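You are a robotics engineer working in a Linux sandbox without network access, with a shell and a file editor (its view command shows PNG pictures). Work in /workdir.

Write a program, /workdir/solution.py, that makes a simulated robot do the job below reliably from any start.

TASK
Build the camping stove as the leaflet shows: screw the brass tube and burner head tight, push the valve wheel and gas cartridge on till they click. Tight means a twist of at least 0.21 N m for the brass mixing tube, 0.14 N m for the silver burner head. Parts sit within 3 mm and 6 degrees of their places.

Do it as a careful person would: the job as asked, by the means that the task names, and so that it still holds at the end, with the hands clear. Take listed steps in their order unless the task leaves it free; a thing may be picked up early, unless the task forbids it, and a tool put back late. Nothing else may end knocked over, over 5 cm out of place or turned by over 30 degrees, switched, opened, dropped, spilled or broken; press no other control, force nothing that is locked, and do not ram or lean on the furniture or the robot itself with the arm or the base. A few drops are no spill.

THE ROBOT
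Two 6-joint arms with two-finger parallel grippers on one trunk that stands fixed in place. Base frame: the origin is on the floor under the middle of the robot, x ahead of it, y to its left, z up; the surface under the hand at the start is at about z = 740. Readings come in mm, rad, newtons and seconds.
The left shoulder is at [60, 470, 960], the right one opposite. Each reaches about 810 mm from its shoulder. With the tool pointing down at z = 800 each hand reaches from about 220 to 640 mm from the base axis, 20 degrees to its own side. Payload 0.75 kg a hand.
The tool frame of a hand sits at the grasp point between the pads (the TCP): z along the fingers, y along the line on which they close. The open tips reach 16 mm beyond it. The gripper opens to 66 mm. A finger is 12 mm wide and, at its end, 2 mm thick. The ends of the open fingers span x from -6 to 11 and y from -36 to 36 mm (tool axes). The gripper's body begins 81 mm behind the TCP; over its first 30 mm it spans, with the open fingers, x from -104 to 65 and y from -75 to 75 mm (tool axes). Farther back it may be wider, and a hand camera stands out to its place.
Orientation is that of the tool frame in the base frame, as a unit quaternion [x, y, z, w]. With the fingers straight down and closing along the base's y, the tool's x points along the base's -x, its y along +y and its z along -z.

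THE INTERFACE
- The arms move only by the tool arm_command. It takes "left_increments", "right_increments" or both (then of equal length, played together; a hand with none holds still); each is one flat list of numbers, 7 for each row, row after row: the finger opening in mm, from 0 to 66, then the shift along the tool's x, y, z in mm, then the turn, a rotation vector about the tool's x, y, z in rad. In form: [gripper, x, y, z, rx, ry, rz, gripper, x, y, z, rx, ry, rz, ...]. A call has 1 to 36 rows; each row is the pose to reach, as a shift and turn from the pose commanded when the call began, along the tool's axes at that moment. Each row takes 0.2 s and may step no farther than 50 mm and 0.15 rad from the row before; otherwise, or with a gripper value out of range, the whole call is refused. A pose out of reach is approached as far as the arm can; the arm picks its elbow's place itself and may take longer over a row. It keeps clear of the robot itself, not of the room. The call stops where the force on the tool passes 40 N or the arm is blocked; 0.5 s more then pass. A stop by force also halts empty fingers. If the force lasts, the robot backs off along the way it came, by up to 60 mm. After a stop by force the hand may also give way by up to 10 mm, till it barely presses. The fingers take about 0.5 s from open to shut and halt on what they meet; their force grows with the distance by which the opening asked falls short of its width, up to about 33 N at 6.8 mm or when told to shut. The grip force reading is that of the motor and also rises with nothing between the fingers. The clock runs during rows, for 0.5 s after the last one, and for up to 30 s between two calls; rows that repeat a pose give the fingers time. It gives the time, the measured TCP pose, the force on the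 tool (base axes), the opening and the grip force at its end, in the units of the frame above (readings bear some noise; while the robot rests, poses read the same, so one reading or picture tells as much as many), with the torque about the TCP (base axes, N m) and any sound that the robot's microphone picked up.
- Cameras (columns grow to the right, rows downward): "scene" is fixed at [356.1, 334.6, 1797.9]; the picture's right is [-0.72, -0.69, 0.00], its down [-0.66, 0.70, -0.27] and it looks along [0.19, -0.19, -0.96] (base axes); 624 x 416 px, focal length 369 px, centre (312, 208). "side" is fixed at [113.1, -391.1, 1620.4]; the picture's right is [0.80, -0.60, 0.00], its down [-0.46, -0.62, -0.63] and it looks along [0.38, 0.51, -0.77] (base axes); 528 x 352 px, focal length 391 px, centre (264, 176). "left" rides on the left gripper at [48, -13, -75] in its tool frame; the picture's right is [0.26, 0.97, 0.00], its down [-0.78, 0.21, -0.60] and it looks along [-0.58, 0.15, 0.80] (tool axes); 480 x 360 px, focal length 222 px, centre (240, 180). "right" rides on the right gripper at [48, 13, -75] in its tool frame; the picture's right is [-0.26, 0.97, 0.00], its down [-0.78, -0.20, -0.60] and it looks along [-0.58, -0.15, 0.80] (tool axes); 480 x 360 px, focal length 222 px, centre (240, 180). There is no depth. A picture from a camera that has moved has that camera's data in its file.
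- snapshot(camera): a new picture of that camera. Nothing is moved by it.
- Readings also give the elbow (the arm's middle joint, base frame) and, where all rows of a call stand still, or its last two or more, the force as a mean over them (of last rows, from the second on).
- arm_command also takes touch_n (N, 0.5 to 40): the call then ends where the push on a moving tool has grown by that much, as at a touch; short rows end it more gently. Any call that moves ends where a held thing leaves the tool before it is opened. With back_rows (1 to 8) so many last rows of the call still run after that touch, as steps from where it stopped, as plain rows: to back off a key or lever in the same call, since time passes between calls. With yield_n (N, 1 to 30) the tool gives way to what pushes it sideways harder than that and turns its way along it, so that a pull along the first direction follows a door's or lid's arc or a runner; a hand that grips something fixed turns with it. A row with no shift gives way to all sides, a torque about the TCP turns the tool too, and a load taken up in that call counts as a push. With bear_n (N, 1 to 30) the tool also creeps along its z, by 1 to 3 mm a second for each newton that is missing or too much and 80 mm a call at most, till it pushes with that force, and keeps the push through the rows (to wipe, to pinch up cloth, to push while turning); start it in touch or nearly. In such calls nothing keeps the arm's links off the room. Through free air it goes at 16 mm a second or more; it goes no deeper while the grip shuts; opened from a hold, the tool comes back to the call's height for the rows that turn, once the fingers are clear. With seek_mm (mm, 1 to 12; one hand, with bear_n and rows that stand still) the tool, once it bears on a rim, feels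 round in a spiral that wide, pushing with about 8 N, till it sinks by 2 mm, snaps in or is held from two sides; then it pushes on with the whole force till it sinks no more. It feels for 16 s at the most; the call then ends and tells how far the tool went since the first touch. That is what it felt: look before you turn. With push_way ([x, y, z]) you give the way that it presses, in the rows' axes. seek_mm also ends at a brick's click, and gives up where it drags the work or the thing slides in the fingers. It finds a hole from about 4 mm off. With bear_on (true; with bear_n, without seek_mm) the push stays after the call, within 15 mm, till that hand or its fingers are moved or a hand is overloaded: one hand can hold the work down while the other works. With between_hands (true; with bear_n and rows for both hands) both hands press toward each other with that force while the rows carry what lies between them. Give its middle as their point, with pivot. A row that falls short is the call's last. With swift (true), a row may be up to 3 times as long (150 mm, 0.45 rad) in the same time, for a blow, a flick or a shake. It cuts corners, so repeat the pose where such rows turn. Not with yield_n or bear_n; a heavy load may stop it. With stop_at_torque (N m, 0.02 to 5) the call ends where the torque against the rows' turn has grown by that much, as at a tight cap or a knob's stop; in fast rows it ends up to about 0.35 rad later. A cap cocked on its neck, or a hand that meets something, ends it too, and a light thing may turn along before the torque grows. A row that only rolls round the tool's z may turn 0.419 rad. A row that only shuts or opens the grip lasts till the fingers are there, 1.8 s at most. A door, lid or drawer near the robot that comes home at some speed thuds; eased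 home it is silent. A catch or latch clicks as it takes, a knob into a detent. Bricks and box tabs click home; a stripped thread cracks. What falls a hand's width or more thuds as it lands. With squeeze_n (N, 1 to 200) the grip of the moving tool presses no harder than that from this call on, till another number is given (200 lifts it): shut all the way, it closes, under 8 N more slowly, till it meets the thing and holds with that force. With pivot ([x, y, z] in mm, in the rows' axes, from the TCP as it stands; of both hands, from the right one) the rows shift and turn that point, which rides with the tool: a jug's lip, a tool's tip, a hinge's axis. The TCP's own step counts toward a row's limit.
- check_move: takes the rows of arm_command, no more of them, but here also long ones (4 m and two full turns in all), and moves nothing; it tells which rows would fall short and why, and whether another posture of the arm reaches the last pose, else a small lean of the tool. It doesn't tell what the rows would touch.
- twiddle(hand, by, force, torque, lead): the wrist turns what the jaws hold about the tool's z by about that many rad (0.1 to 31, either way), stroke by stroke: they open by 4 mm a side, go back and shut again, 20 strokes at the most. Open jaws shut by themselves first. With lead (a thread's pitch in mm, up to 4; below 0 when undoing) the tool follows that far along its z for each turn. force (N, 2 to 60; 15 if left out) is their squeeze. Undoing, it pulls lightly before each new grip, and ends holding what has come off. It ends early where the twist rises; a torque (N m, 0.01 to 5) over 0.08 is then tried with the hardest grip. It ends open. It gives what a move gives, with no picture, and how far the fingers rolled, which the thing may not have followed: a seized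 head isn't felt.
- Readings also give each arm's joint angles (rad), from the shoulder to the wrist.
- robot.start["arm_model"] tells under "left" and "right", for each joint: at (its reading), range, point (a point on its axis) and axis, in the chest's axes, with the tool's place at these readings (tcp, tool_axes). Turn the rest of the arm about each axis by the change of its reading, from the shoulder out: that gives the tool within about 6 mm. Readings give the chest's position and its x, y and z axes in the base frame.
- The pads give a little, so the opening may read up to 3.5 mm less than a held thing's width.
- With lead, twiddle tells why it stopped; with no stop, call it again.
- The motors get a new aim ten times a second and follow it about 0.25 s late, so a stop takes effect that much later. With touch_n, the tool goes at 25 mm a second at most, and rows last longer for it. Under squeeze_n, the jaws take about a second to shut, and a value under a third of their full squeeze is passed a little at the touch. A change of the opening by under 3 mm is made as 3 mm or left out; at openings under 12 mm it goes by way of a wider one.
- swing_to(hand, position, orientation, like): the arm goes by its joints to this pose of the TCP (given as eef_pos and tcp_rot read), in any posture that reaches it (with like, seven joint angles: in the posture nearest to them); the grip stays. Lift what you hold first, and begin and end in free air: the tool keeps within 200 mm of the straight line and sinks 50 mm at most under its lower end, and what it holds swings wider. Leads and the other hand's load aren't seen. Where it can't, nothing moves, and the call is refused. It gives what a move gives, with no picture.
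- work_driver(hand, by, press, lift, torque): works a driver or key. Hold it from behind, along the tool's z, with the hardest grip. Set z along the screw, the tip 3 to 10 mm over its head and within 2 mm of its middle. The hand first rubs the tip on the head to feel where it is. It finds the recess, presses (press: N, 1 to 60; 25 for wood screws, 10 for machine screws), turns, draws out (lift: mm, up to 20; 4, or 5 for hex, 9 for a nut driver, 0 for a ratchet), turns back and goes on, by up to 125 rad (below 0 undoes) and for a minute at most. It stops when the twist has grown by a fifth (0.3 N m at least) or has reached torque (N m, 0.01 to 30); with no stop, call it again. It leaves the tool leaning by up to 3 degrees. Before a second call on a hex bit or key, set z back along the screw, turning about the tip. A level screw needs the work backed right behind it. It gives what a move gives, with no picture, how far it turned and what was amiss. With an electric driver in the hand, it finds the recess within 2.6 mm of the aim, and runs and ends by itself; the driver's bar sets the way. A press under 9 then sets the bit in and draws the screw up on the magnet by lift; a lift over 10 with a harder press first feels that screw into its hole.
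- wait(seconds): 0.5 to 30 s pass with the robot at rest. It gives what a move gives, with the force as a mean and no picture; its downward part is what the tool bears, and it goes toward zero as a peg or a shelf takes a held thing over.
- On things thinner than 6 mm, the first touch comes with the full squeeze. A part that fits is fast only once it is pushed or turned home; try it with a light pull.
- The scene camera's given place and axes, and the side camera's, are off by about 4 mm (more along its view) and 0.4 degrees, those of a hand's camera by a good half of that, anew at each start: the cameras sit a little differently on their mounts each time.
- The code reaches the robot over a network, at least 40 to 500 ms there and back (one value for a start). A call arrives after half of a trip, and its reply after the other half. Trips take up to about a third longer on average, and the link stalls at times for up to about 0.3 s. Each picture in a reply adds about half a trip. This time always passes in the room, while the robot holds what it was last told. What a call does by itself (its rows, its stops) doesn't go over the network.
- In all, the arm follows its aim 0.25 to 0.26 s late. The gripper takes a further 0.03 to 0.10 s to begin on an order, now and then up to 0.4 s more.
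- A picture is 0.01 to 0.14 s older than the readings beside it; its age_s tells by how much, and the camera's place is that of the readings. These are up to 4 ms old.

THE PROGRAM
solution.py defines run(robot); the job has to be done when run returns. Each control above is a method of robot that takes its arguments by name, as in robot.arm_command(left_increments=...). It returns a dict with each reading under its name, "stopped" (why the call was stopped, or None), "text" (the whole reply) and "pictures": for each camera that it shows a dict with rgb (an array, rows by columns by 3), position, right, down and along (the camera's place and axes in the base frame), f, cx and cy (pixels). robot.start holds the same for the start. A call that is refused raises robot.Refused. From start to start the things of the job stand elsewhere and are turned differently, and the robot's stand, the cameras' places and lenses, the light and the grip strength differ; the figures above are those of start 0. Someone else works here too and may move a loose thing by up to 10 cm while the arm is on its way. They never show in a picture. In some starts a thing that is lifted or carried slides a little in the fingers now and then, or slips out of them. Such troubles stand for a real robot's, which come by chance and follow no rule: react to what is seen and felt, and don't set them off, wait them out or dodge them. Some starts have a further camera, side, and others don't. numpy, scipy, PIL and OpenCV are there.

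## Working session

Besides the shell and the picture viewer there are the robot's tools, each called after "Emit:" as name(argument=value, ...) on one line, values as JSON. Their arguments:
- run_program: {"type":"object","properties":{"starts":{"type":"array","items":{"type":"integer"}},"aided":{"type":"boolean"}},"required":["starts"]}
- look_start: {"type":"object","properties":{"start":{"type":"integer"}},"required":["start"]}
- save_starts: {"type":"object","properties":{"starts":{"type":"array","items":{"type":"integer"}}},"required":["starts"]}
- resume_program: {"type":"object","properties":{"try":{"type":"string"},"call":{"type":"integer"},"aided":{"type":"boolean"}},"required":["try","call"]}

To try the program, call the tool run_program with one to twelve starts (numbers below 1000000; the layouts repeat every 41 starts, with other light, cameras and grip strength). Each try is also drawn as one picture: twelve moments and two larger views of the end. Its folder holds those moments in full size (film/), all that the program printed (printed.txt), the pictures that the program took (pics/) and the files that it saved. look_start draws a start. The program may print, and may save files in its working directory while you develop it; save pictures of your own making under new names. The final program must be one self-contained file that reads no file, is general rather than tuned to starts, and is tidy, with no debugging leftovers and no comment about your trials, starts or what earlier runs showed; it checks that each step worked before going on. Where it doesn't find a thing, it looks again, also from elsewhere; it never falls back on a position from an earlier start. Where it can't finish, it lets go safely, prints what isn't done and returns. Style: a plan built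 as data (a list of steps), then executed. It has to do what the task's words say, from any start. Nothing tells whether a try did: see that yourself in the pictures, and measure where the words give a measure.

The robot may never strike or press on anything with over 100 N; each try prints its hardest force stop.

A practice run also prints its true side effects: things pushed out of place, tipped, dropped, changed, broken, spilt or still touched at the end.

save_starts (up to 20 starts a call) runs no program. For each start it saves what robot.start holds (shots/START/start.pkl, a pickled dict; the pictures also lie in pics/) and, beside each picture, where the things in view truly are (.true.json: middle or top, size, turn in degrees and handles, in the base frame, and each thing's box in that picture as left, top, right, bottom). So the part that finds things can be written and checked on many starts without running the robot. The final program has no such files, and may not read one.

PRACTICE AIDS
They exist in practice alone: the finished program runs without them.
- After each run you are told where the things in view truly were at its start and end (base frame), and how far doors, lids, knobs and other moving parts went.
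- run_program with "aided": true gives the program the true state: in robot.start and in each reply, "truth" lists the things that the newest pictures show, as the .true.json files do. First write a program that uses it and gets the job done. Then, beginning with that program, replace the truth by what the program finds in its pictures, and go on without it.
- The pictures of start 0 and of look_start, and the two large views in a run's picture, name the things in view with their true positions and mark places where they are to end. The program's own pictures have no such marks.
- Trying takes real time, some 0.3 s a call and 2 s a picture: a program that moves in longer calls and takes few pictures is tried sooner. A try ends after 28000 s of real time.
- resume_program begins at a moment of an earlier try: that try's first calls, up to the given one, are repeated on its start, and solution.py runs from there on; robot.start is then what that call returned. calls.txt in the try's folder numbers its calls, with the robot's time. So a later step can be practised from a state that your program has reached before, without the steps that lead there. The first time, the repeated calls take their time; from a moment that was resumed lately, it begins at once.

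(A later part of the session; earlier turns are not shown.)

```bash
cd /workdir && cat src/j_plan.py src/x_dev.py src/d_things.py
```

```text
# ---------------------------------------------------------------- the job
# Ways to coax a part over its seat's rim: (to a depth in mm, or with a force in N; amount; turn in rad).
STRAIGHT = [("depth", 6, 0), ("depth", 9, 0), ("force", 7, 0)]
TURNING = [("depth", 6, 0), ("depth", 9, -0.12), ("depth", 10, 0.12), ("depth", 10, 0), ("force", 14, 0)]
LEVEL = [("depth", 3, 0), ("force", 3, 0), ("force", 6, 0), ("force", 9, 0)]

# The leaflet's steps: the part, what bears it, its seat (pose, rim, inside, coaxing), and how it is brought home.
Step = namedtuple("Step", "part bearer seat finish options", defaults=[{}])
PLAN = [
    Step("dish", "body", (shift(z=38.44) @ turn(EZ, np.pi / 2), 10.8, 2.5, STRAIGHT), Fitter.lay_in),
    Step("tube", "body", (shift(z=50.44), 12.3, 6.5, TURNING), Fitter.screw_on, dict(thread=3.7, twist=0.26, least=0.16)),
    # The head sits on the tube, so its twist goes through the tube's thread, too.
    Step("head", "body", (shift(z=76.4), 9, 6.9, TURNING), Fitter.screw_on, dict(thread=5.5, twist=0.3, least=0.26)),
    Step("wheel", "body", (shift(0, -94.1, 52.6), 9.9, 6, TURNING), Fitter.click_on),
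    *[Step(f"pot arm {k + 1}", "dish", (ARM_MOUTHS[j] @ shift(z=-11), 11, 6.3, STRAIGHT), Fitter.lay_in)
      for k, j in enumerate((2, 0, 1))],
    *[Step(f"petal {k + 1}", "dish", (PETAL_MOUTHS[j] @ shift(z=-10), 10, 5.3, STRAIGHT), Fitter.lay_in)
      for k, j in enumerate((3, 2, 1, 0, 4, 5))],
    Step("cartridge", "body", (shift(0, -112.6, 33) @ turn(EX, np.pi / 2), 8.4, 5.5, LEVEL), Fitter.plug_in),
]


class Builder(Fitter):
    """Gets ready, carries out the steps, and deals with what goes wrong."""

    def prepare(self):
        bench = self.bench
        for arm in bench.arms:
            arm.follow([arm.parking])
        self.finder.find_board()
        self.finder.survey()
        for arm in (bench.right, bench.left):
            self.attempt(lambda: self.calibrate(arm))
        for thing in self.things.values():
            thing.landmark = thing.shape is BOARD
            if thing.shape in (PETAL, POT_ARM):
                thing.rest = pose(thing.rest[:3, 3])
        if bench.left.board[0, 3] > 490:
            first = self.finder.cameras[self.finder.fixed[0]]
            self.attempt(lambda: self.draw_near(first))

    def calibrate(self, arm):
        """Looks at the stove and the racks from several sides, to learn how the readings err."""
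        bench, seen = self.bench, 0
        bench.park(bench.other(arm))
        point = np.array([0, 50 if arm is bench.left else -30, 20])
        for heading, distance in ((0, 340), (1.0, 300), (-1.0, 290), (0, 230), (1.9, 260), (-1.9, 260), (-0.5, 200)):
            views = (bench.viewpoint(arm, point, arm.bearing(point) + heading * share, tilt, distance + more)
                     for more in (0, 60) for share in (1, 0.7, 0.4) for tilt in np.arange(0.1, 1.2, 0.2))
            q = next((q for q in views if q is not None), None)
            if q is not None:
                bench.travel(arm, q)
                seen += bench.look(arm).located
        if seen < 3:
            raise Trouble(f"the {arm.side} hand doesn't recognise the stove")

    def draw_near(self, first):
        """Swings a far board toward the robot by a rack, till the hands reach the stove's far side.

        first is where the scene camera was at first in the board's frame; the stove goes 44 mm.
        """
        bench, arm, camera = self.bench, self.bench.left, self.finder.fixed[0]
        tool, corner = pinch(ARM_RACKS[-1][:3, 3] + 3 * EZ, 0), shift(165, -500)
        bench.park(bench.right)
        arm.opening = 30.0
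        self.hover(arm, tool @ shift(z=-75))
        for back in (20, 0):
            bench.look(arm)
            arm.glide(tool @ shift(z=-back), pace=0.5)
        arm.settle(tool)
        arm.grip(0)
        if not 9 < arm.gap < 16:
            raise Trouble("the fingers haven't got the board's rack")
        force, middle = 3.0, np.array([0, -34, 0])
        try:
            while force < 25:
                picture, now = self.finder.overview(camera, slid=4)
                left = 44.5 - np.linalg.norm(put(first @ inv(now), middle) - middle)
                NOTE("pull", force, left, gap(inv(first), inv(now)) * [1, 1, 1, 57, 57, 57], gap(tool, arm.tool()) * [1, 1, 1, 57, 57, 57], arm.reading("wrist_force"))
                before = arm.tool()[:3, 3]
                if left < 2 or np.linalg.norm(before - tool[:3, 3]) > 85:
                    break
                lever, start, step = before - corner[:3, 3], tool[:3, 3] - corner[:3, 3], min(8, 1.3 * left)
                angle = np.arctan2(np.cross(start, lever)[2], start @ lever) + step / np.linalg.norm(lever)
                q = arm.solve(corner @ turn(EZ, angle) @ inv(corner) @ tool, arm.q)
                if q is None:
                    break
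                arm.bear(q, force * unit(np.cross(EZ, lever)) - 3 * EZ, PADS)
                force += 2.4 * (1 - np.linalg.norm(arm.tool()[:3, 3] - before) / step)
            arm.relax()
            arm.grip(30)
        finally:
            picture, now = self.finder.overview(camera, slid=4)
            bench.shift_board(picture.given @ inv(now))
            self.finder.cameras = {camera: now}
            for hand in bench.arms:
                hand.unsettle(2)
        arm.glide(arm.tool() @ shift(z=-75), pace=0.5, free=False)

    def carry_out(self, step):
        thing, seat = self.things[step.part], Seat(self.things[step.bearer], *step.seat)
        NOTE("STEP", step.part)
        if thing.bearer is not seat.bearer:
            way = self.fetch(thing, seat)
            self.bench.listen()
            self.insert(thing, way, seat)
        step.finish(self, thing, seat, **step.options)

    def attempt(self, action, step=None):
        """Does something, with several attempts if need be."""
        for more in reversed(range(5)):
            try:
                return action()
            except Trouble as trouble:
                NOTE("TROUBLE", trouble)
                if not more:
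                    raise
                print(f"Trying again: {trouble}.")
                self.back_off(step)

    def back_off(self, step):
        """Takes the hands out of the work; what is held stays held."""
        bench = self.bench
        for arm in sorted(bench.arms, key=lambda arm: arm.held is not None):
            with suppress(Trouble):
                if arm.held:
                    seat = Seat(self.things[step.bearer], *step.seat)
                    inside = np.linalg.norm(gap(seat.T, arm.held.T)[:3]) < seat.rim + 6
                    arm.relax()
                    arm.glide(pose(25 * (seat.T[:3, 2] if inside else EZ)) @ arm.tool(), partly=True, pace=0.4, free=False)
                elif bench.clearance(arm, arm.q) < 15:
                    self.withdraw(arm, min(66, max(arm.opening, arm.gap + 18)))

    def clear_away(self):
        """Puts down what is still held and takes the hands away."""
        for arm in self.bench.arms:
            thing = arm.held
            for T in itertools.islice(self.planner.free_spots(thing), 30) if thing else ():
                for way in self.planner.options(thing, T @ SORTS[thing.shape].rests[0], LIFT, self.planner.present(thing)).values():
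                    with suppress(Trouble):
                        self.set_down(thing, way)
                if not arm.held:
                    break
            with suppress(Trouble):
                self.bench.park(arm)


def run(robot):
    builder, steps = Builder(robot), list(PLAN)
    try:
        builder.prepare()
        while steps:
            builder.attempt(lambda: builder.carry_out(steps[0]), steps[0])
            steps.pop(0)
        print("The stove is built.")
    except Trouble as trouble:
        print(f"Stopping: {trouble}. Not done: {', '.join(step.part for step in steps)}.")
        builder.back_off(steps[0])
    builder.clear_away()


import pickle, time, traceback, builtins
_NF=[]
def say(*a):
    if not _NF: _NF.append(open('notes.txt','w'))
    builtins.print(*a,file=_NF[0],flush=True)
LOG=[]; VERB=[1]; TAG=['']; BENCH=[None]; CLOCK=dict(calls=0.,pics=0.)
np.set_printoptions(precision=2,suppress=True,linewidth=170)
def TRACE(tag,arm,fit):
    say(f'  {arm.side[0] if arm else "-"} {tag} n{fit.count} sup{fit.support:.2f} z{fit.surprise:.1f}',np.r_[fit.x[:3],fit.x[3:]/DEG] if tag!='look' else (lambda g:np.r_[g[:3],g[3:]/DEG])(gap(inv(fit.start),inv(fit.T))),f'#{len(LOG)-hasattr(fit.picture,"rec")}')
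    p=fit.picture; B=BENCH[0]
    if not hasattr(p,'rec'):
        p.rec=dict(rgb=p.rgb,f=p.f,fits=[],tag=TAG[0],given=p.given,t=now(),side=None); LOG.append(p.rec)
    if arm: p.rec.update(side=arm.side,q=arm.q,gap=arm.gap,cam=arm.camera(),tool=arm.tool(),otool=B.other(arm).tool(),ogap=B.other(arm).gap,things={n:t.T for n,t in B.things.items()},error=arm.error)
    p.rec['fits'].append((tag,fit.T,fit.linear(*fit.visible())[0].astype(np.float32) if fit.count>0 else np.zeros((0,2)),fit.support))
def now(): return max(x.reply["time_s"] for x in BENCH[0].arms)
def NOTE(*a):
    if a[0]=='STEP': TAG[0]=a[1]; checkpoint(WORKER[0],a[1].replace(' ',''))
    say(f'[{now():.0f}]',*[np.round(x,2) if isinstance(x,float) else x for x in a])
class Counted:
    def __init__(s,r): s._r=r; s.n=0; s.start=r.start; s.Refused=r.Refused
    def __getattr__(s,k):
        f=getattr(s._r,k)
        def g(*a,**kw):
            t=time.monotonic(); out=f(*a,**kw); s.n+=1; CLOCK['pics' if k=='snapshot' else 'calls']+=time.monotonic()-t
            o=[l for l in out.get('text','').split('\n') if not l.startswith(('left_','right_','chest','time')) and 'joints allow' not in l and 'stops so far' not in l and l.strip()] if k!='snapshot' else []
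            if o: say(f'  !! call {s.n} {k} t={out.get("time_s")}',o)
            return out
        return g
def _ids(): return {k:v for k,v in globals().items() if isinstance(v,(Shape,type))}
DONE=set(); WORKER=[None]
def checkpoint(W,name):
    while name in DONE: name+='+'
    DONE.add(name); ids={id(v):k for k,v in _ids().items()}; ids[id(W.robot)]='ROBOT'
    class P(pickle.Pickler):
        def persistent_id(s,o): return ids.get(id(o))
    P(open(f'ck_{name}.pkl','wb')).dump((W,W.robot.n)); say('CHECKPOINT',name,'call',W.robot.n)
def resume(robot,run,name):
    import glob
    ids=_ids(); ids['ROBOT']=robot
    class U(pickle.Unpickler):
        def persistent_load(s,k): return ids[k]
    W,n=U(open(glob.glob(f'/workdir/runs/{run}*/ck_{name}.pkl')[0],'rb')).load(); robot.n=n; BENCH[0]=W.bench; WORKER[0]=W
    return W
_init=Carrier.__init__
def _i(s,r): _init(s,r); BENCH[0]=s.bench; WORKER[0]=s
Carrier.__init__=_i
final_run=run
def run(robot):
    R=Counted(robot); t0=time.monotonic()
    try: main(R)
    except Exception as e: say(traceback.format_exc()); print('CRASH',repr(e)[:200])
    pickle.dump(LOG,open('log.pkl','wb'))
    say('real',time.monotonic()-t0,'cpu',time.process_time(),CLOCK,'calls',R.n,'pics',len(LOG))


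# ---------------------------------------------------------------- the things (mm)
# The board's frame has its origin on the board under the stove's boss; the racks lie toward +y.
def spun(*profile, rims=None, step=1.5):
    """A round shape from (radius, height) pairs; rims tells which of them show as edges."""
    shape = Shape(step)
    rims = rims or [1] * len(profile)
    for k, ((r0, z0), (r1, z1)) in enumerate(zip(profile, profile[1:])):
        if z1 > z0:
            shape.cone(r0, z0, r1, z1, (False, False))
    for (r, z), shown in zip(profile, rims):
        if shown:
            shape.circle(r, z)
    return shape


def plate(outline, half, pieces):
    """A flat part in the x-z plane, made of convex pieces of its outline."""
    shape = Shape(2.0)
    front, back = (np.insert(np.array(outline, float), 1, y, axis=1) for y in (half, -half))
    for piece in pieces:
        shape.block(front[piece], back[piece])
    for a, b in zip(front, back):
        shape.line(a, b)
    return shape.loop(front).loop(back)


def socket(T, half, mouth, floor):
    """A socket of the dish, whose mouth has the pose T."""
    top = put(T, oblong(*half, 0))
    foot = top - np.outer((top[:, 2] - floor) / T[2, 2], T[:3, 2])
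    return Shape(2.0).prism(top, foot).loop(put(T, oblong(*mouth, 0)))


PETAL_RACKS = [shift(50, 125 + 40 * k) for k in range(6)]
ARM_RACKS = [shift(-95, 190 + 50 * k) for k in range(3)]
PETAL_MOUTHS = [turn(EZ, (30 + 60 * k) * DEG) @ shift(53.45, 0, 13.9) @ turn(EY, 17 * DEG) @ turn(EZ, np.pi / 2)
                for k in range(6)]
ARM_MOUTHS = [turn(EZ, 120 * k * DEG) @ shift(39.6, 0, 14.55) for k in range(3)]


def racks_shape():
    """What is fixed on the board: the stove's nest, the cartridge's rails and the racks."""
    shape = Shape(2.5)
    shape.loop(oblong(66.7, 66.7, 12.45)).loop(oblong(66.7, 66.7, 0)).loop(oblong(56.5, 56.5, 12.45))
    wall = Shape().block(*[oblong(66.7, 5.1, z) + [0, 61.6, 0] for z in (0, 12.45)])
    for k in range(4):
        shape.add(wall, turn(EZ, k * np.pi / 2))
    for x in (93, 137):
        shape.block(*[oblong(3, 55.5, z) + [x, -245, 0] for z in (0, 6)])
    for racks, x, y, z in ((PETAL_RACKS, 14.56, 6.44, 10.36), (ARM_RACKS, 13.66, 7.0, 11.3)):
        for T in racks:
            shape.add(Shape().box((-x, x), (-y, y), (0, z)), T)
    return shape


def body_shape():
    shape = Shape(2.5).rounded_box((-54, 54), (-54, 54), (0, 38.44), 3.85)
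    shape.prism(ring(19.26, 3, 49.2, np.pi / 2), ring(19.26, 3, 38.44, np.pi / 2))
    shape.add(spun((3.67, 49.2), (3.67, 62.7)))
    shape.rounded_box((-13.7, 13.7), (-70, -51), (17.5, 37.1), 1.2)
    shape.rounded_box((-16.8, 16.8), (-107.7, -67.4), (15.6, 52.4), 1.2)
    shape.add(spun((2.9, 52.4), (2.9, 62.5)), shift(y=-94.1))
    return shape.add(spun((22.2, 107.7), (22.2, 120.9), step=2.5), shift(z=33.3) @ turn(EX, np.pi / 2))


def dish_shape():
    """+x points to a corner of the three-cornered hole."""
    shape = spun((64, 0), (64, 3.53), (27.07, 3.53), (27.07, 12), step=2.0).loop(ring(22.7, 3, 12))
    for T in ARM_MOUTHS:
        shape.add(socket(T, (11.9, 4.88), (9.9, 2.87), 3.53))
    for T in PETAL_MOUTHS:
        shape.add(socket(T, (12.45, 4.38), (10.54, 2.33), 3.53))
    return shape


def petal_shape():
    half = [(9, 0), (9, 11.94), (19.93, 11.94), (29.52, 39.8), (21.93, 53.58), (14.65, 58.08)]
    return plate(half + [(-x, z) for x, z in half[::-1]], 1.0, [[0, 1, 10, 11], list(range(2, 10))])


def pot_arm_shape():
    """+x points to the long end."""
    outline = [(-7.93, 0), (7.93, 0), (7.93, 54.6), (33.9, 60.5), (33.9, 68.4), (-12.9, 68.4),
               (-12.9, 54.6), (-7.93, 54.6)]
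    return plate(outline, 1.5, [[0, 1, 2, 7], [2, 3, 4, 5, 6]])


RACKS, BODY, DISH, PETAL, POT_ARM = racks_shape(), body_shape(), dish_shape(), petal_shape(), pot_arm_shape()
BOARD = Shape(2.5).add(Shape(6).box((-165, 165), (-500, 380), (-15, 0), False)).add(RACKS)
TUBE = spun((16, 0), (16, 2.66), (9.8, 2.66), (9.8, 26), (5.4, 26), (5.4, 35))
HEAD = spun((21.1, 0.3), (21.1, 10.8), (12, 13.3), rims=[1, 1, 0])
WHEEL = spun((12.5, 0), (12.5, 14.45), (10.7, 16.85))
CARTRIDGE = spun((16.6, 0), (16.6, 8.6), (26, 13.6), (32, 20.6), (32.5, 29.6), (32.5, 184.6),
                 rims=[1, 1, 0, 0, 1, 1], step=3.0)
TABLE = Shape().block(*[oblong(500, 900, z) for z in (-15, -60)])
LEAFLET = Shape().block(oblong(100, 330, -15) + [275, 0, 0], oblong(50, 330, 280) + [345, 0, 0])


@lru_cache(None)
def finger_shape(opening):
    """Both fingers, in the tool's frame."""
    shape = Shape()
    tip = [(x, y, 17) for x in (-2.5, 9) for y in (0, 2)]
    root = [(-26, 5, -48), (18, 4, -35), (-22, 25, -38), (16, 25, -36), (-26, 25, -75), (20, 25, -75), (-26, 6, -75)]
    knuckle = [(x, y, z) for x, z in ((16, -33), (27, -44), (27, -60), (16, -75)) for y in (4, 25)]
    for side in (1, -1):
        for corners in (tip + root, knuckle):
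            shape.block((np.array(corners) + [0, opening / 2, 0]) * [1, side, 1])
    return shape


@lru_cache(None)
def hand_shape(opening, margin=0):
    """The fingers with the rail, motors and cameras behind them, the latter grown by a margin."""
    shape = Shape().add(finger_shape(opening))
    for xs, y, zs in (((-26, 18), 76, (-72, -100)), ((-42, 24), 26, (-100, -215)),
                      ((-107, -40), 25, (-95, -140)), ((18, 65), 27, (-69, -96))):
        xs, zs = np.add(xs, (-margin, margin)), np.add(zs, (margin, -margin))
        shape.block([(x, side * (y + margin), z) for x in xs for side in (1, -1) for z in zs])
    return shape
```

```bash
cd /workdir && cat src/g_grasp.py src/h_find.py
```

```text
# ---------------------------------------------------------------- choosing hands and grasps
LIFT = np.array([0, 0, 22.0])
PADS = np.array([3.0, 0, 13])
LYING = spread(1.0, 1.0, 0.2, 0.2, 0.2, 1.0)
RACKED = carried(spread(0.5, 0.3, 0.2, 4, 0.5, 1.0), shift(z=-4))


def pinch(tip, tilt, heading=0.0):
    """The tool's pose with the middle of the finger ends at tip, leaning about its closing line."""
    return pose(tip) @ turn(EZ, heading) @ turn(EY, tilt) @ DOWN @ shift(-3, 0, -16)


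class Sort:
    """A sort of part: its width in the fingers, the opening and the room (mm) to take it with, its grasps as
    (tool pose in the part, cost), how many of its turns look alike, and the poses in which it may lie about.
    """

    def __init__(self, width, opening, room, grasps, turns, rests=(np.eye(4),), doubt=LYING):
        self.width, self.opening, self.room, self.rests, self.doubt = width, opening, room, rests, doubt
        self.flat = width < 6
        self.grasps = sorted(grasps, key=lambda grasp: grasp[1])
        self.turns = [turn(EZ, 2 * np.pi * k / turns) for k in range(turns)]


def swivels(T, angles):
    return [turn(EZ, angle * DEG) @ T for angle in angles]


def round_grasps(middle, least, headings=(0.0,)):
    """Grasps across an upright round part: the pads at height middle, the ends above least."""
    grasps = []
    for tilt in np.arange(-50, 51, 10) * DEG:
        height = max(middle - 8 * np.cos(tilt), least + 6 * abs(np.sin(tilt)))
        for heading in headings:
            tip = rot(EZ * heading) @ [-5 * np.sin(tilt), 0, height]
            grasps.append((pinch(tip, tilt, heading), 6 * tilt ** 2))
    return grasps


def plate_grasps(points, tilts):
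    """Grasps of a plate by its faces, with the pads at these (x, z, cost)."""
    return [(pinch((x - 6 * np.sin(tilt), 0, z - 6 * np.cos(tilt)), tilt), cost + 1.5 * tilt ** 2)
            for x, z, cost in points for tilt in np.array(tilts) * DEG]


def cartridge_grasps():
    """Grasps across the cartridge; the tool lies at right angles to it or leans along it."""
    return [(shift(z=z) @ turn(EY, np.pi / 2 + tilt) @ shift(z=-beyond) @ pinch((0, 0, 0), 0),
             ((z - 100) / 25) ** 2 + 2 * tilt ** 2 + (14 - beyond) / 4)
            for z in (100, 120, 140) for tilt in np.arange(-45, 46, 15) * DEG for beyond in (14, 9, 5, 3)]


def pot_arm_grasps():
    grasps = plate_grasps([(0, 48, 0), (0, 61, 0.5), (0, 32, 1.5)], range(-80, 81, 10))
    return grasps + [(turn(EZ, np.pi) @ G, cost) for G, cost in grasps]


def petal_grasps():
    points = [(0, 38, 0), (0, 48, 0.5), (15, 41, 1), (-15, 41, 1), (12, 28, 1.5), (-12, 28, 1.5)]
    return plate_grasps(points, range(-90, 91, 10))


SORTS = {
    DISH: Sort(54.1, 66, 3, round_grasps(9, 5.6, (0.0, np.pi)), 3, swivels(np.eye(4), range(0, 120, 5))),
    TUBE: Sort(19.6, 40, 4, round_grasps(16, 6.5), 24),
    HEAD: Sort(42.2, 60, 1.5, round_grasps(6, 2.4), 24),
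    WHEEL: Sort(25, 42, 2.5, round_grasps(11, 3.5), 24),
    POT_ARM: Sort(3, 22, 6, pot_arm_grasps(), 1, doubt=RACKED),
    PETAL: Sort(2, 20, 6, petal_grasps(), 2, doubt=RACKED),
    CARTRIDGE: Sort(65, 66, 4, cartridge_grasps(), 36, swivels(shift(0, 92, 32.5) @ turn(EX, np.pi / 2), range(0, 360, 5)),
                    spread(1, 1, 2, 0.5, 0.5, 0.01)),
}


class Way:
    """How a hand holds a part at some place: which of its like turns, the grasp and the posture."""

    def __init__(self, arm, place, turn, grasp, cost, q):
        self.arm, self.turn, self.grasp, self.cost, self.q = arm, turn, grasp, cost, q
        self.T = place @ turn


def cheapest(plans):
    """The best of some plans (cost, way, way)."""
    return min(plans, key=lambda plan: plan[0], default=(np.inf, None, None))


class Planner:
    """Finds the hands, grasps and postures in which a part can be taken, passed on and set down."""

    def __init__(self, bench):
        self.bench = bench

    def strain(self, arm, q):
        """The cost of a posture: it grows toward the ends of the arm's reach and of its joints."""
        if q is None:
            return np.inf
        stretch = arm.chain.stretch(arm.chain.tool(q))
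        room = np.minimum(q - arm.chain.low, arm.chain.high - q)[[1, 3, 4, 5]].min()
        return (max(0, stretch - 575) / 15) ** 2 + (max(0, 0.5 - room) / 0.3) ** 2 \
            + (max(0, 0.5 - abs(q[4])) / 0.3) ** 2 + 0.03 * q[5] ** 2 + 0.2 * q[3] ** 2

    def way(self, arm, thing, place, turns, grasp, out, back=45):
        """The easiest way to hold a part at a place, in one of these turns, or None.

        out is the shift (board axes) that takes the part clear; the open hand leaves backward.
        """
        sort, bench = SORTS[thing.shape], self.bench
        ignore = thing, bench.other(arm)
        postures = [(S, arm.solve(place @ S @ grasp)) for S in turns]
        ways = [Way(arm, place, S, grasp, self.strain(arm, q), q) for S, q in postures if q is not None]
        best = None
        for way in sorted(ways, key=lambda way: way.cost):
            if best and way.cost >= best.cost:
                break
            tool = way.T @ grasp
            stops = [(tool @ shift(z=-far), sort.opening) for far in range(0, back + 1, 15)]
            stops += [(pose(out * share) @ tool, sort.width) for share in (1, 0.5) if out.any()]
            room = sort.room
            for T, opening in stops:
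                q = arm.solve(T, way.q)
                inside = q is not None and np.abs(q - way.q).max() < 0.7
                room = bench.clearance(arm, q, opening, ignore=ignore, limit=room) if inside else 0
                if room < 1:
                    break
            else:
                way.cost += 4 * (1 - room / sort.room) ** 2
                best = way if not best or way.cost < best.cost else best
        return best

    def options(self, thing, place, out, grasps=None):
        """The easiest way to hold a part at a place, for each of the grasps, or for each that a hand can have."""
        sort, ways = SORTS[thing.shape], {}
        grasps = grasps or {(arm, k): grasp for arm in self.bench.arms for k, grasp in enumerate(sort.grasps)}
        for key, (grasp, cost) in grasps.items():
            way = self.way(key[0], thing, place, sort.turns, grasp, out)
            if way:
                way.cost += cost / 2
                ways[key] = way
        return ways

    def present(self, thing):
        """The grasp in which a part is held now, if it is."""
        return {(thing.holder, None): (inv(thing.rest), 0)} if thing.holder else None

    def takes(self, thing):
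        """The ways to take a part where it is."""
        if thing.holder:
            return {(thing.holder, None): Way(thing.holder, thing.T, np.eye(4), inv(thing.rest), 0, thing.holder.q)}
        return self.options(thing, thing.T, LIFT)

    def direct(self, takes, sets):
        """The best plan to take and set down with the same hand and grasp."""
        return cheapest((takes[key].cost + sets[key].cost, takes[key], sets[key]) for key in takes if key in sets)

    def free_spots(self, thing):
        """Free spots of the board for a part to stand on, those first that are near both shoulders."""
        arms, given = self.bench.arms, []
        others = [other for other in self.bench.things.values() if other is not thing and other.shape not in (TABLE, BOARD)]
        spots = [shift(x, y) for x in range(-135, 136, 10) for y in range(-450, 120, 10)]
        for T in sorted(spots, key=lambda T: max(arm.distance(T[:3, 3]) for arm in arms)):
            if all(np.linalg.norm(T - S) > 25 for S in given) \
                    and apart(thing.shape, T @ shift(z=1), RACKS, np.eye(4), 10) >= 10 \
                    and all(apart(thing.shape, T, other.shape, other.T, 12) >= 12 for other in others):
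                given.append(T)
                yield T @ turn(EZ, len(given) * 25 * DEG)

    def halt(self, thing, takes, sets):
        """The best plan to stand a part on the board on its way: (cost, way to take it, way to stand it)."""
        plans = []
        for T in self.free_spots(thing):
            there = self.options(thing, T, LIFT)
            held = self.options(thing, T, LIFT, self.present(thing)) if thing.holder else there
            cost, take, set_down = self.direct(takes, held)
            plans.append((cost + self.direct(there, sets)[0], take, set_down))
            if len(plans) >= (5 if cheapest(plans)[0] < 8 else 15):
                break
        return cheapest(plans)

    def meeting(self, thing, takes, sets):
        """The best plan to pass a part on in the air: (cost, way to take it, the two hands' ways there)."""
        sort, plans = SORTS[thing.shape], []
        pairs = sorted(((a, b) for a in takes.values() for b in sets.values() if a.arm is not b.arm),
                       key=lambda pair: pair[0].cost + pair[1].cost)
        stages = [(0, 0, sort.width, sort.width)] + [(one, two, *openings) for far in (0, 20) for one, two, openings in (
            (0, far, (sort.width, sort.opening)), (far, 0, (sort.opening, sort.width)))]
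        roomy = ((a, b, S) for a, b in pairs for S in sort.turns
                 if np.linalg.norm(put(a.grasp, PADS) - put(S @ b.grasp, PADS)) > 17
                 and all(apart(hand_shape(round(first), 30), a.grasp @ shift(z=-one),
                               hand_shape(round(second)), S @ b.grasp @ shift(z=-two), 6) >= 6
                         for one, two, first, second in stages))
        for a, b, S in itertools.islice(roomy, 10):
            for heading, tilt in itertools.product(range(0, 360, 20), range(-60, 61, 20)):
                T = inv(a.arm.board) @ shift(370, 0, 950) @ turn(EZ, heading * DEG) @ turn(EY, tilt * DEG)
                ways = [Way(way.arm, T, U, way.grasp, 0, way.arm.solve(T @ U @ way.grasp))
                        for way, U in ((a, np.eye(4)), (b, S))]
                cost = a.cost + b.cost
                for way in ways:
                    along = (way.T @ way.grasp)[:3, 2]
                    cost += self.strain(way.arm, way.q) + 3 * max(0, along[2] + 0.4)
                    cost += 3 * max(0, along[1] * np.sign(way.arm.chain.shoulder[1]) + 0.3)
                plans.append((cost, a, ways))
        return cheapest(plans)

    def stroke(self, thing):
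        """The best plan to turn a round part: (cost, way at the start of a stroke, angle of the stroke)."""
        sort, plans = SORTS[thing.shape], []
        place, step = pose(thing.T[:3, 3]), 2 * np.pi / len(sort.turns)
        for arm, (grasp, cost) in itertools.product(self.bench.arms, sort.grasps):
            if cheapest(plans)[0] < cost + 2:
                continue
            ways = [self.way(arm, thing, place, [S], grasp, np.zeros(3), back=15) for S in sort.turns]
            for first, way in enumerate(ways):
                run = [way]
                while way and len(run) < 12:
                    after = ways[first - len(run)]
                    if not after or np.abs(after.q - run[-1].q).max() > 0.6:
                        break
                    run.append(after)
                    angle = step * (len(run) - 1)
                    plans.append((cost + 6 / angle + max(way.cost for way in run), run[0], angle))
        return cheapest(plans)


# ---------------------------------------------------------------- finding things
STOVE = Shape(2.5).add(BOARD).add(BODY)
TONES = np.array([[1 / 3, 2, 0], [1 / 3, -2, -2], [1 / 3, 0, 2]], np.float32)  # brightness, redness, blueness

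# How a part shows from afar: the radius of its core and of a ring of bare board round it, its
# height, and by how much the core's tones differ from the ring's, on a log scale.
LOOKS = {
    DISH: (50, 76, 8, (-1.0, 0.25, 0.24)),
    TUBE: (10, 23, 10, (-0.45, 0.6, -1.2)),
    HEAD: (15, 28, 10, (0.3, 0.23, 0.14)),
    WHEEL: (9, 20, 12, (-0.5, 0.21, 0.19)),
    CARTRIDGE: (26, 70, 50, (0.05, -0.5, 0.85)),
    PETAL: (16, 42, 2, (-0.1, 0.6, -1.0)),
    POT_ARM: (6, 24, 2, (0.3, 0.2, 0.14)),
}


def lattice(x, y, z, step):
    """Points that fill the given spans of x and y, at one height."""
    return np.mgrid[x[0]:x[1] + 1:step, y[0]:y[1] + 1:step, z:z + 1][..., 0].transpose(1, 2, 0).astype(float)


def scan(picture, camera, shape, turns, spots):
    """Tries a shape on each spot in each turn; gives the best pose of each turn, the best of all first."""
    back, spots, found = inv(camera), spots.reshape(-1, 3), []
    for S in turns:
        fit = Fit(picture, shape, back @ pose(spots.mean(0)) @ S, np.eye(6))
        points, tangents = (values[::1 + fit.count // 400] for values in fit.visible())
        if len(points):
            pixels = picture.project(put(back, put(S, points) + spots[:, None]))
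            score = picture.evidence(pixels.transpose(1, 2, 0), fit.linear(points, tangents)[1], 1.5).mean(0)
            found.append((score.max(), pose(spots[score.argmax()]) @ S))
    return [T for _, T in sorted(found, key=lambda pair: -pair[0])]


class Finder:
    """Finds the board and the loose parts: roughly with the fixed cameras, exactly with a hand's."""

    def __init__(self, bench):
        self.bench, self.robot = bench, bench.robot
        self.fixed = [name for name in ("scene", "side") if name in self.robot.start["pictures"]]
        self.cameras = {}

    def arms(self, picture):
        """The arms, roughly, in the axes of a picture's camera."""
        shape, cube = Shape(), 50 * np.array(list(itertools.product((-1, 1), repeat=3)))
        for arm in self.bench.arms:
            frames = [inv(picture.given) @ F for F in arm.chain.frames(arm.q)]
            shape.add(hand_shape(66, 10), frames[6])
            for a, b in ((0, 2), (2, 4)):
                shape.block(frames[a][:3, 3] + cube, frames[b][:3, 3] + cube)
        return shape

    def fit_board(self, picture, T, doubt):
        """The camera's pose in the board's frame, from a guess of the board's pose in the camera; or None."""
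        fit = Fit(picture, STOVE, T, doubt, [(self.arms(picture), np.eye(4), 5)]).search().refine()
        TRACE("board", None, fit)
        return inv(fit.T) if fit.support > 0.42 and fit.count > 150 else None

    def find_board(self):
        """Looks for the board with one camera after another."""
        turns = [turn(EZ, yaw * DEG) for yaw in range(-20, 21, 2)]
        for name in self.fixed * 2 + ["left", "right"]:
            picture = self.bench.picture(name) if name in self.fixed else Picture(self.robot.start["pictures"][name])
            T = scan(picture, picture.given, STOVE, turns, lattice((300, 700), (-200, 400), 755, 8))[0]
            camera = self.fit_board(picture, inv(picture.given) @ T, spread(6, 6, 6, 0.5, 0.5, 1.2))
            if camera is not None:
                return self.bench.shift_board(picture.given @ inv(camera))
        raise Trouble("the board with the stove isn't to be seen")

    def overview(self, name, slid=3.0):
        """A fixed camera's picture and its pose in the board's frame; the board may have slid by some mm."""
        picture = self.bench.picture(name)
        if name in self.cameras:
            T, doubt = inv(self.cameras[name]), spread(slid, slid, 0.3, 0.03, 0.03, 0.15 * slid)
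        else:
            T, doubt = inv(picture.given) @ self.bench.left.board, spread(9, 9, 8, 0.6, 0.6, 0.8)
        camera = self.fit_board(picture, T, doubt)
        self.cameras[name] = inv(T) if camera is None else camera
        return picture, self.cameras[name]

    def blobs(self, picture, camera, thing):
        """The spots on and round the board that look like a part, each as (score, point)."""
        core, outer, height, tones = LOOKS[thing.shape]
        grid = lattice((-260, 260), (-620, 480), height, 2)
        pixels = picture.project(put(inv(camera), grid))
        image = np.log(picture.sample(pixels) + 8) @ TONES
        disc = cv2.getStructuringElement(cv2.MORPH_ELLIPSE, (core // 2 * 2 + 1,) * 2).astype(np.float32)
        middle, soft = cv2.filter2D(image, -1, disc / disc.sum()), cv2.GaussianBlur(image, (0, 0), 1)
        slack = np.array([0.25, 0.05, 0.05]) + 0.25 * np.abs(tones)
        score = np.mean([np.exp(-0.5 * (((middle - np.roll(soft, step, (0, 1)) - tones) / slack) ** 2).sum(2))
                         for step in np.rint(ring(outer / 2, 16)[:, :2]).astype(int)], 0)
        score = cv2.GaussianBlur(score * ((pixels > 0) & (pixels < picture.size)).all(2), (0, 0), 1 + core / 8)
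        peaks = (score == cv2.dilate(score, np.ones((15, 15), np.uint8))) & (score > 0.12)
        points = grid[peaks]
        hidden = self.arms(picture).hides(np.zeros(3), put(inv(camera), points), 5)
        for other in self.bench.things.values():
            if other is not thing and not other.lost and other.shape is not TABLE and other.bearer is None:
                back = inv(other.T)
                shape = RACKS if other.shape is BOARD else other.shape
                hidden |= shape.hides(put(back, camera[:3, 3]), put(back, points), 3)
        return list(zip(score[peaks][~hidden], points[~hidden] * [1, 1, 0]))

    def spots(self, thing, views):
        """Where a part seems to lie by some pictures, the likeliest spot first."""
        blobs, spots = [blob for view in views for blob in self.blobs(*view, thing)], []
        votes = [(sum(score for score, other in blobs if np.linalg.norm(other - point) < 15) + own, point)
                 for own, point in blobs]
        for _, point in sorted(votes, key=lambda vote: -vote[0]):
            if all(np.linalg.norm(point - other) > 20 for other in spots):
                spots.append(point)
        NOTE("spots", thing.name, *[np.r_[p[:2], v] for v, p in sorted(votes, key=lambda vote: -vote[0])[:4]])
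        return spots

    def survey(self):
        """Sees with the fixed cameras where the loose round parts lie; gives the views."""
        for arm in self.bench.arms:
            self.bench.park(arm)
        views = [self.overview(name) for name in self.fixed]
        for thing in self.bench.things.values():
            if thing.shape in (DISH, TUBE, HEAD, WHEEL) and thing.bearer is None:
                for spot in self.spots(thing, views)[:1]:
                    thing.lay(None, spread(4, 4, 0.3, 0.2, 0.2, 1), pose(spot))
        return views

    def close_look(self, point, distance):
        """Looks down at a point with the nearer hand's camera; gives the arm and the picture."""
        bench = self.bench
        for arm in sorted(bench.arms, key=lambda arm: arm.distance(point)):
            for tilt, heading in itertools.product((-0.4, -0.2, 0, 0.2, 0.4, 0.7), (0, 0.5, -0.5)):
                q = bench.viewpoint(arm, point, arm.bearing(point) + heading, tilt, distance, row=120)
                if q is not None and arm.chain.easy(q):
                    bench.park(bench.other(arm))
                    arm.opening = 66.0
                    bench.travel(arm, q)
                    return arm, bench.look(arm)
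        return None, None

    def inspect(self, thing, spot):
        """Looks from close by whether a part lies about at a spot, and notes its pose if it does."""
        bench, sort, size = self.bench, SORTS[thing.shape], thing.shape.ball[1]
        thing.lay(None, thing.cov, pose(spot) @ sort.rests[0])
        arm, picture = self.close_look(spot, 150 + 1.2 * size)
        if arm is None:
            return False
        reach = 14 + 0.55 * size
        spots = spot + lattice((-reach, reach), (-reach, reach), 0, 2 + size // 40)
        fits = [bench.fit(arm, picture, thing, T, carried(spread(1.5, 1.5, 0.3, 0.2, 0.2, 3), pose(R=T[:3, :3])))
                for T in scan(picture, arm.camera(), thing.shape, sort.rests, spots)[:4]]
        for fit in fits:
            TRACE(thing.name, arm, fit)
        fit = max(fits, key=lambda fit: fit.support * (fit.count > 30), default=None)
        if fit is None or fit.support < 0.42:
            return False
        thing.lay(None, fit.cov, arm.camera() @ fit.T)
        return True

    def guesses(self, thing):
        """Spots at which to look for a part: by the fixed cameras, then by the hands' cameras."""
        last = None if thing.T[2, 3] < -100 else put(thing.T, thing.shape.ball[0]) * [1, 1, 0]
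        yield from self.spots(thing, self.survey())[:2]
        if last is not None:
            yield last
        for y in (-150, -400, 100, 300):
            arm, picture = self.close_look(np.array([0.0, y, 0]), 330)
            if arm:
                yield from self.spots(thing, [(picture, arm.camera())])[:2]

    def locate(self, thing):
        """Finds a loose part."""
        for spot in self.guesses(thing):
            if self.inspect(thing, spot):
                return
        thing.lay(None, FIRM, shift(z=-500))
        thing.lost = True
        raise Trouble(f"the {thing.name} isn't to be found")
```

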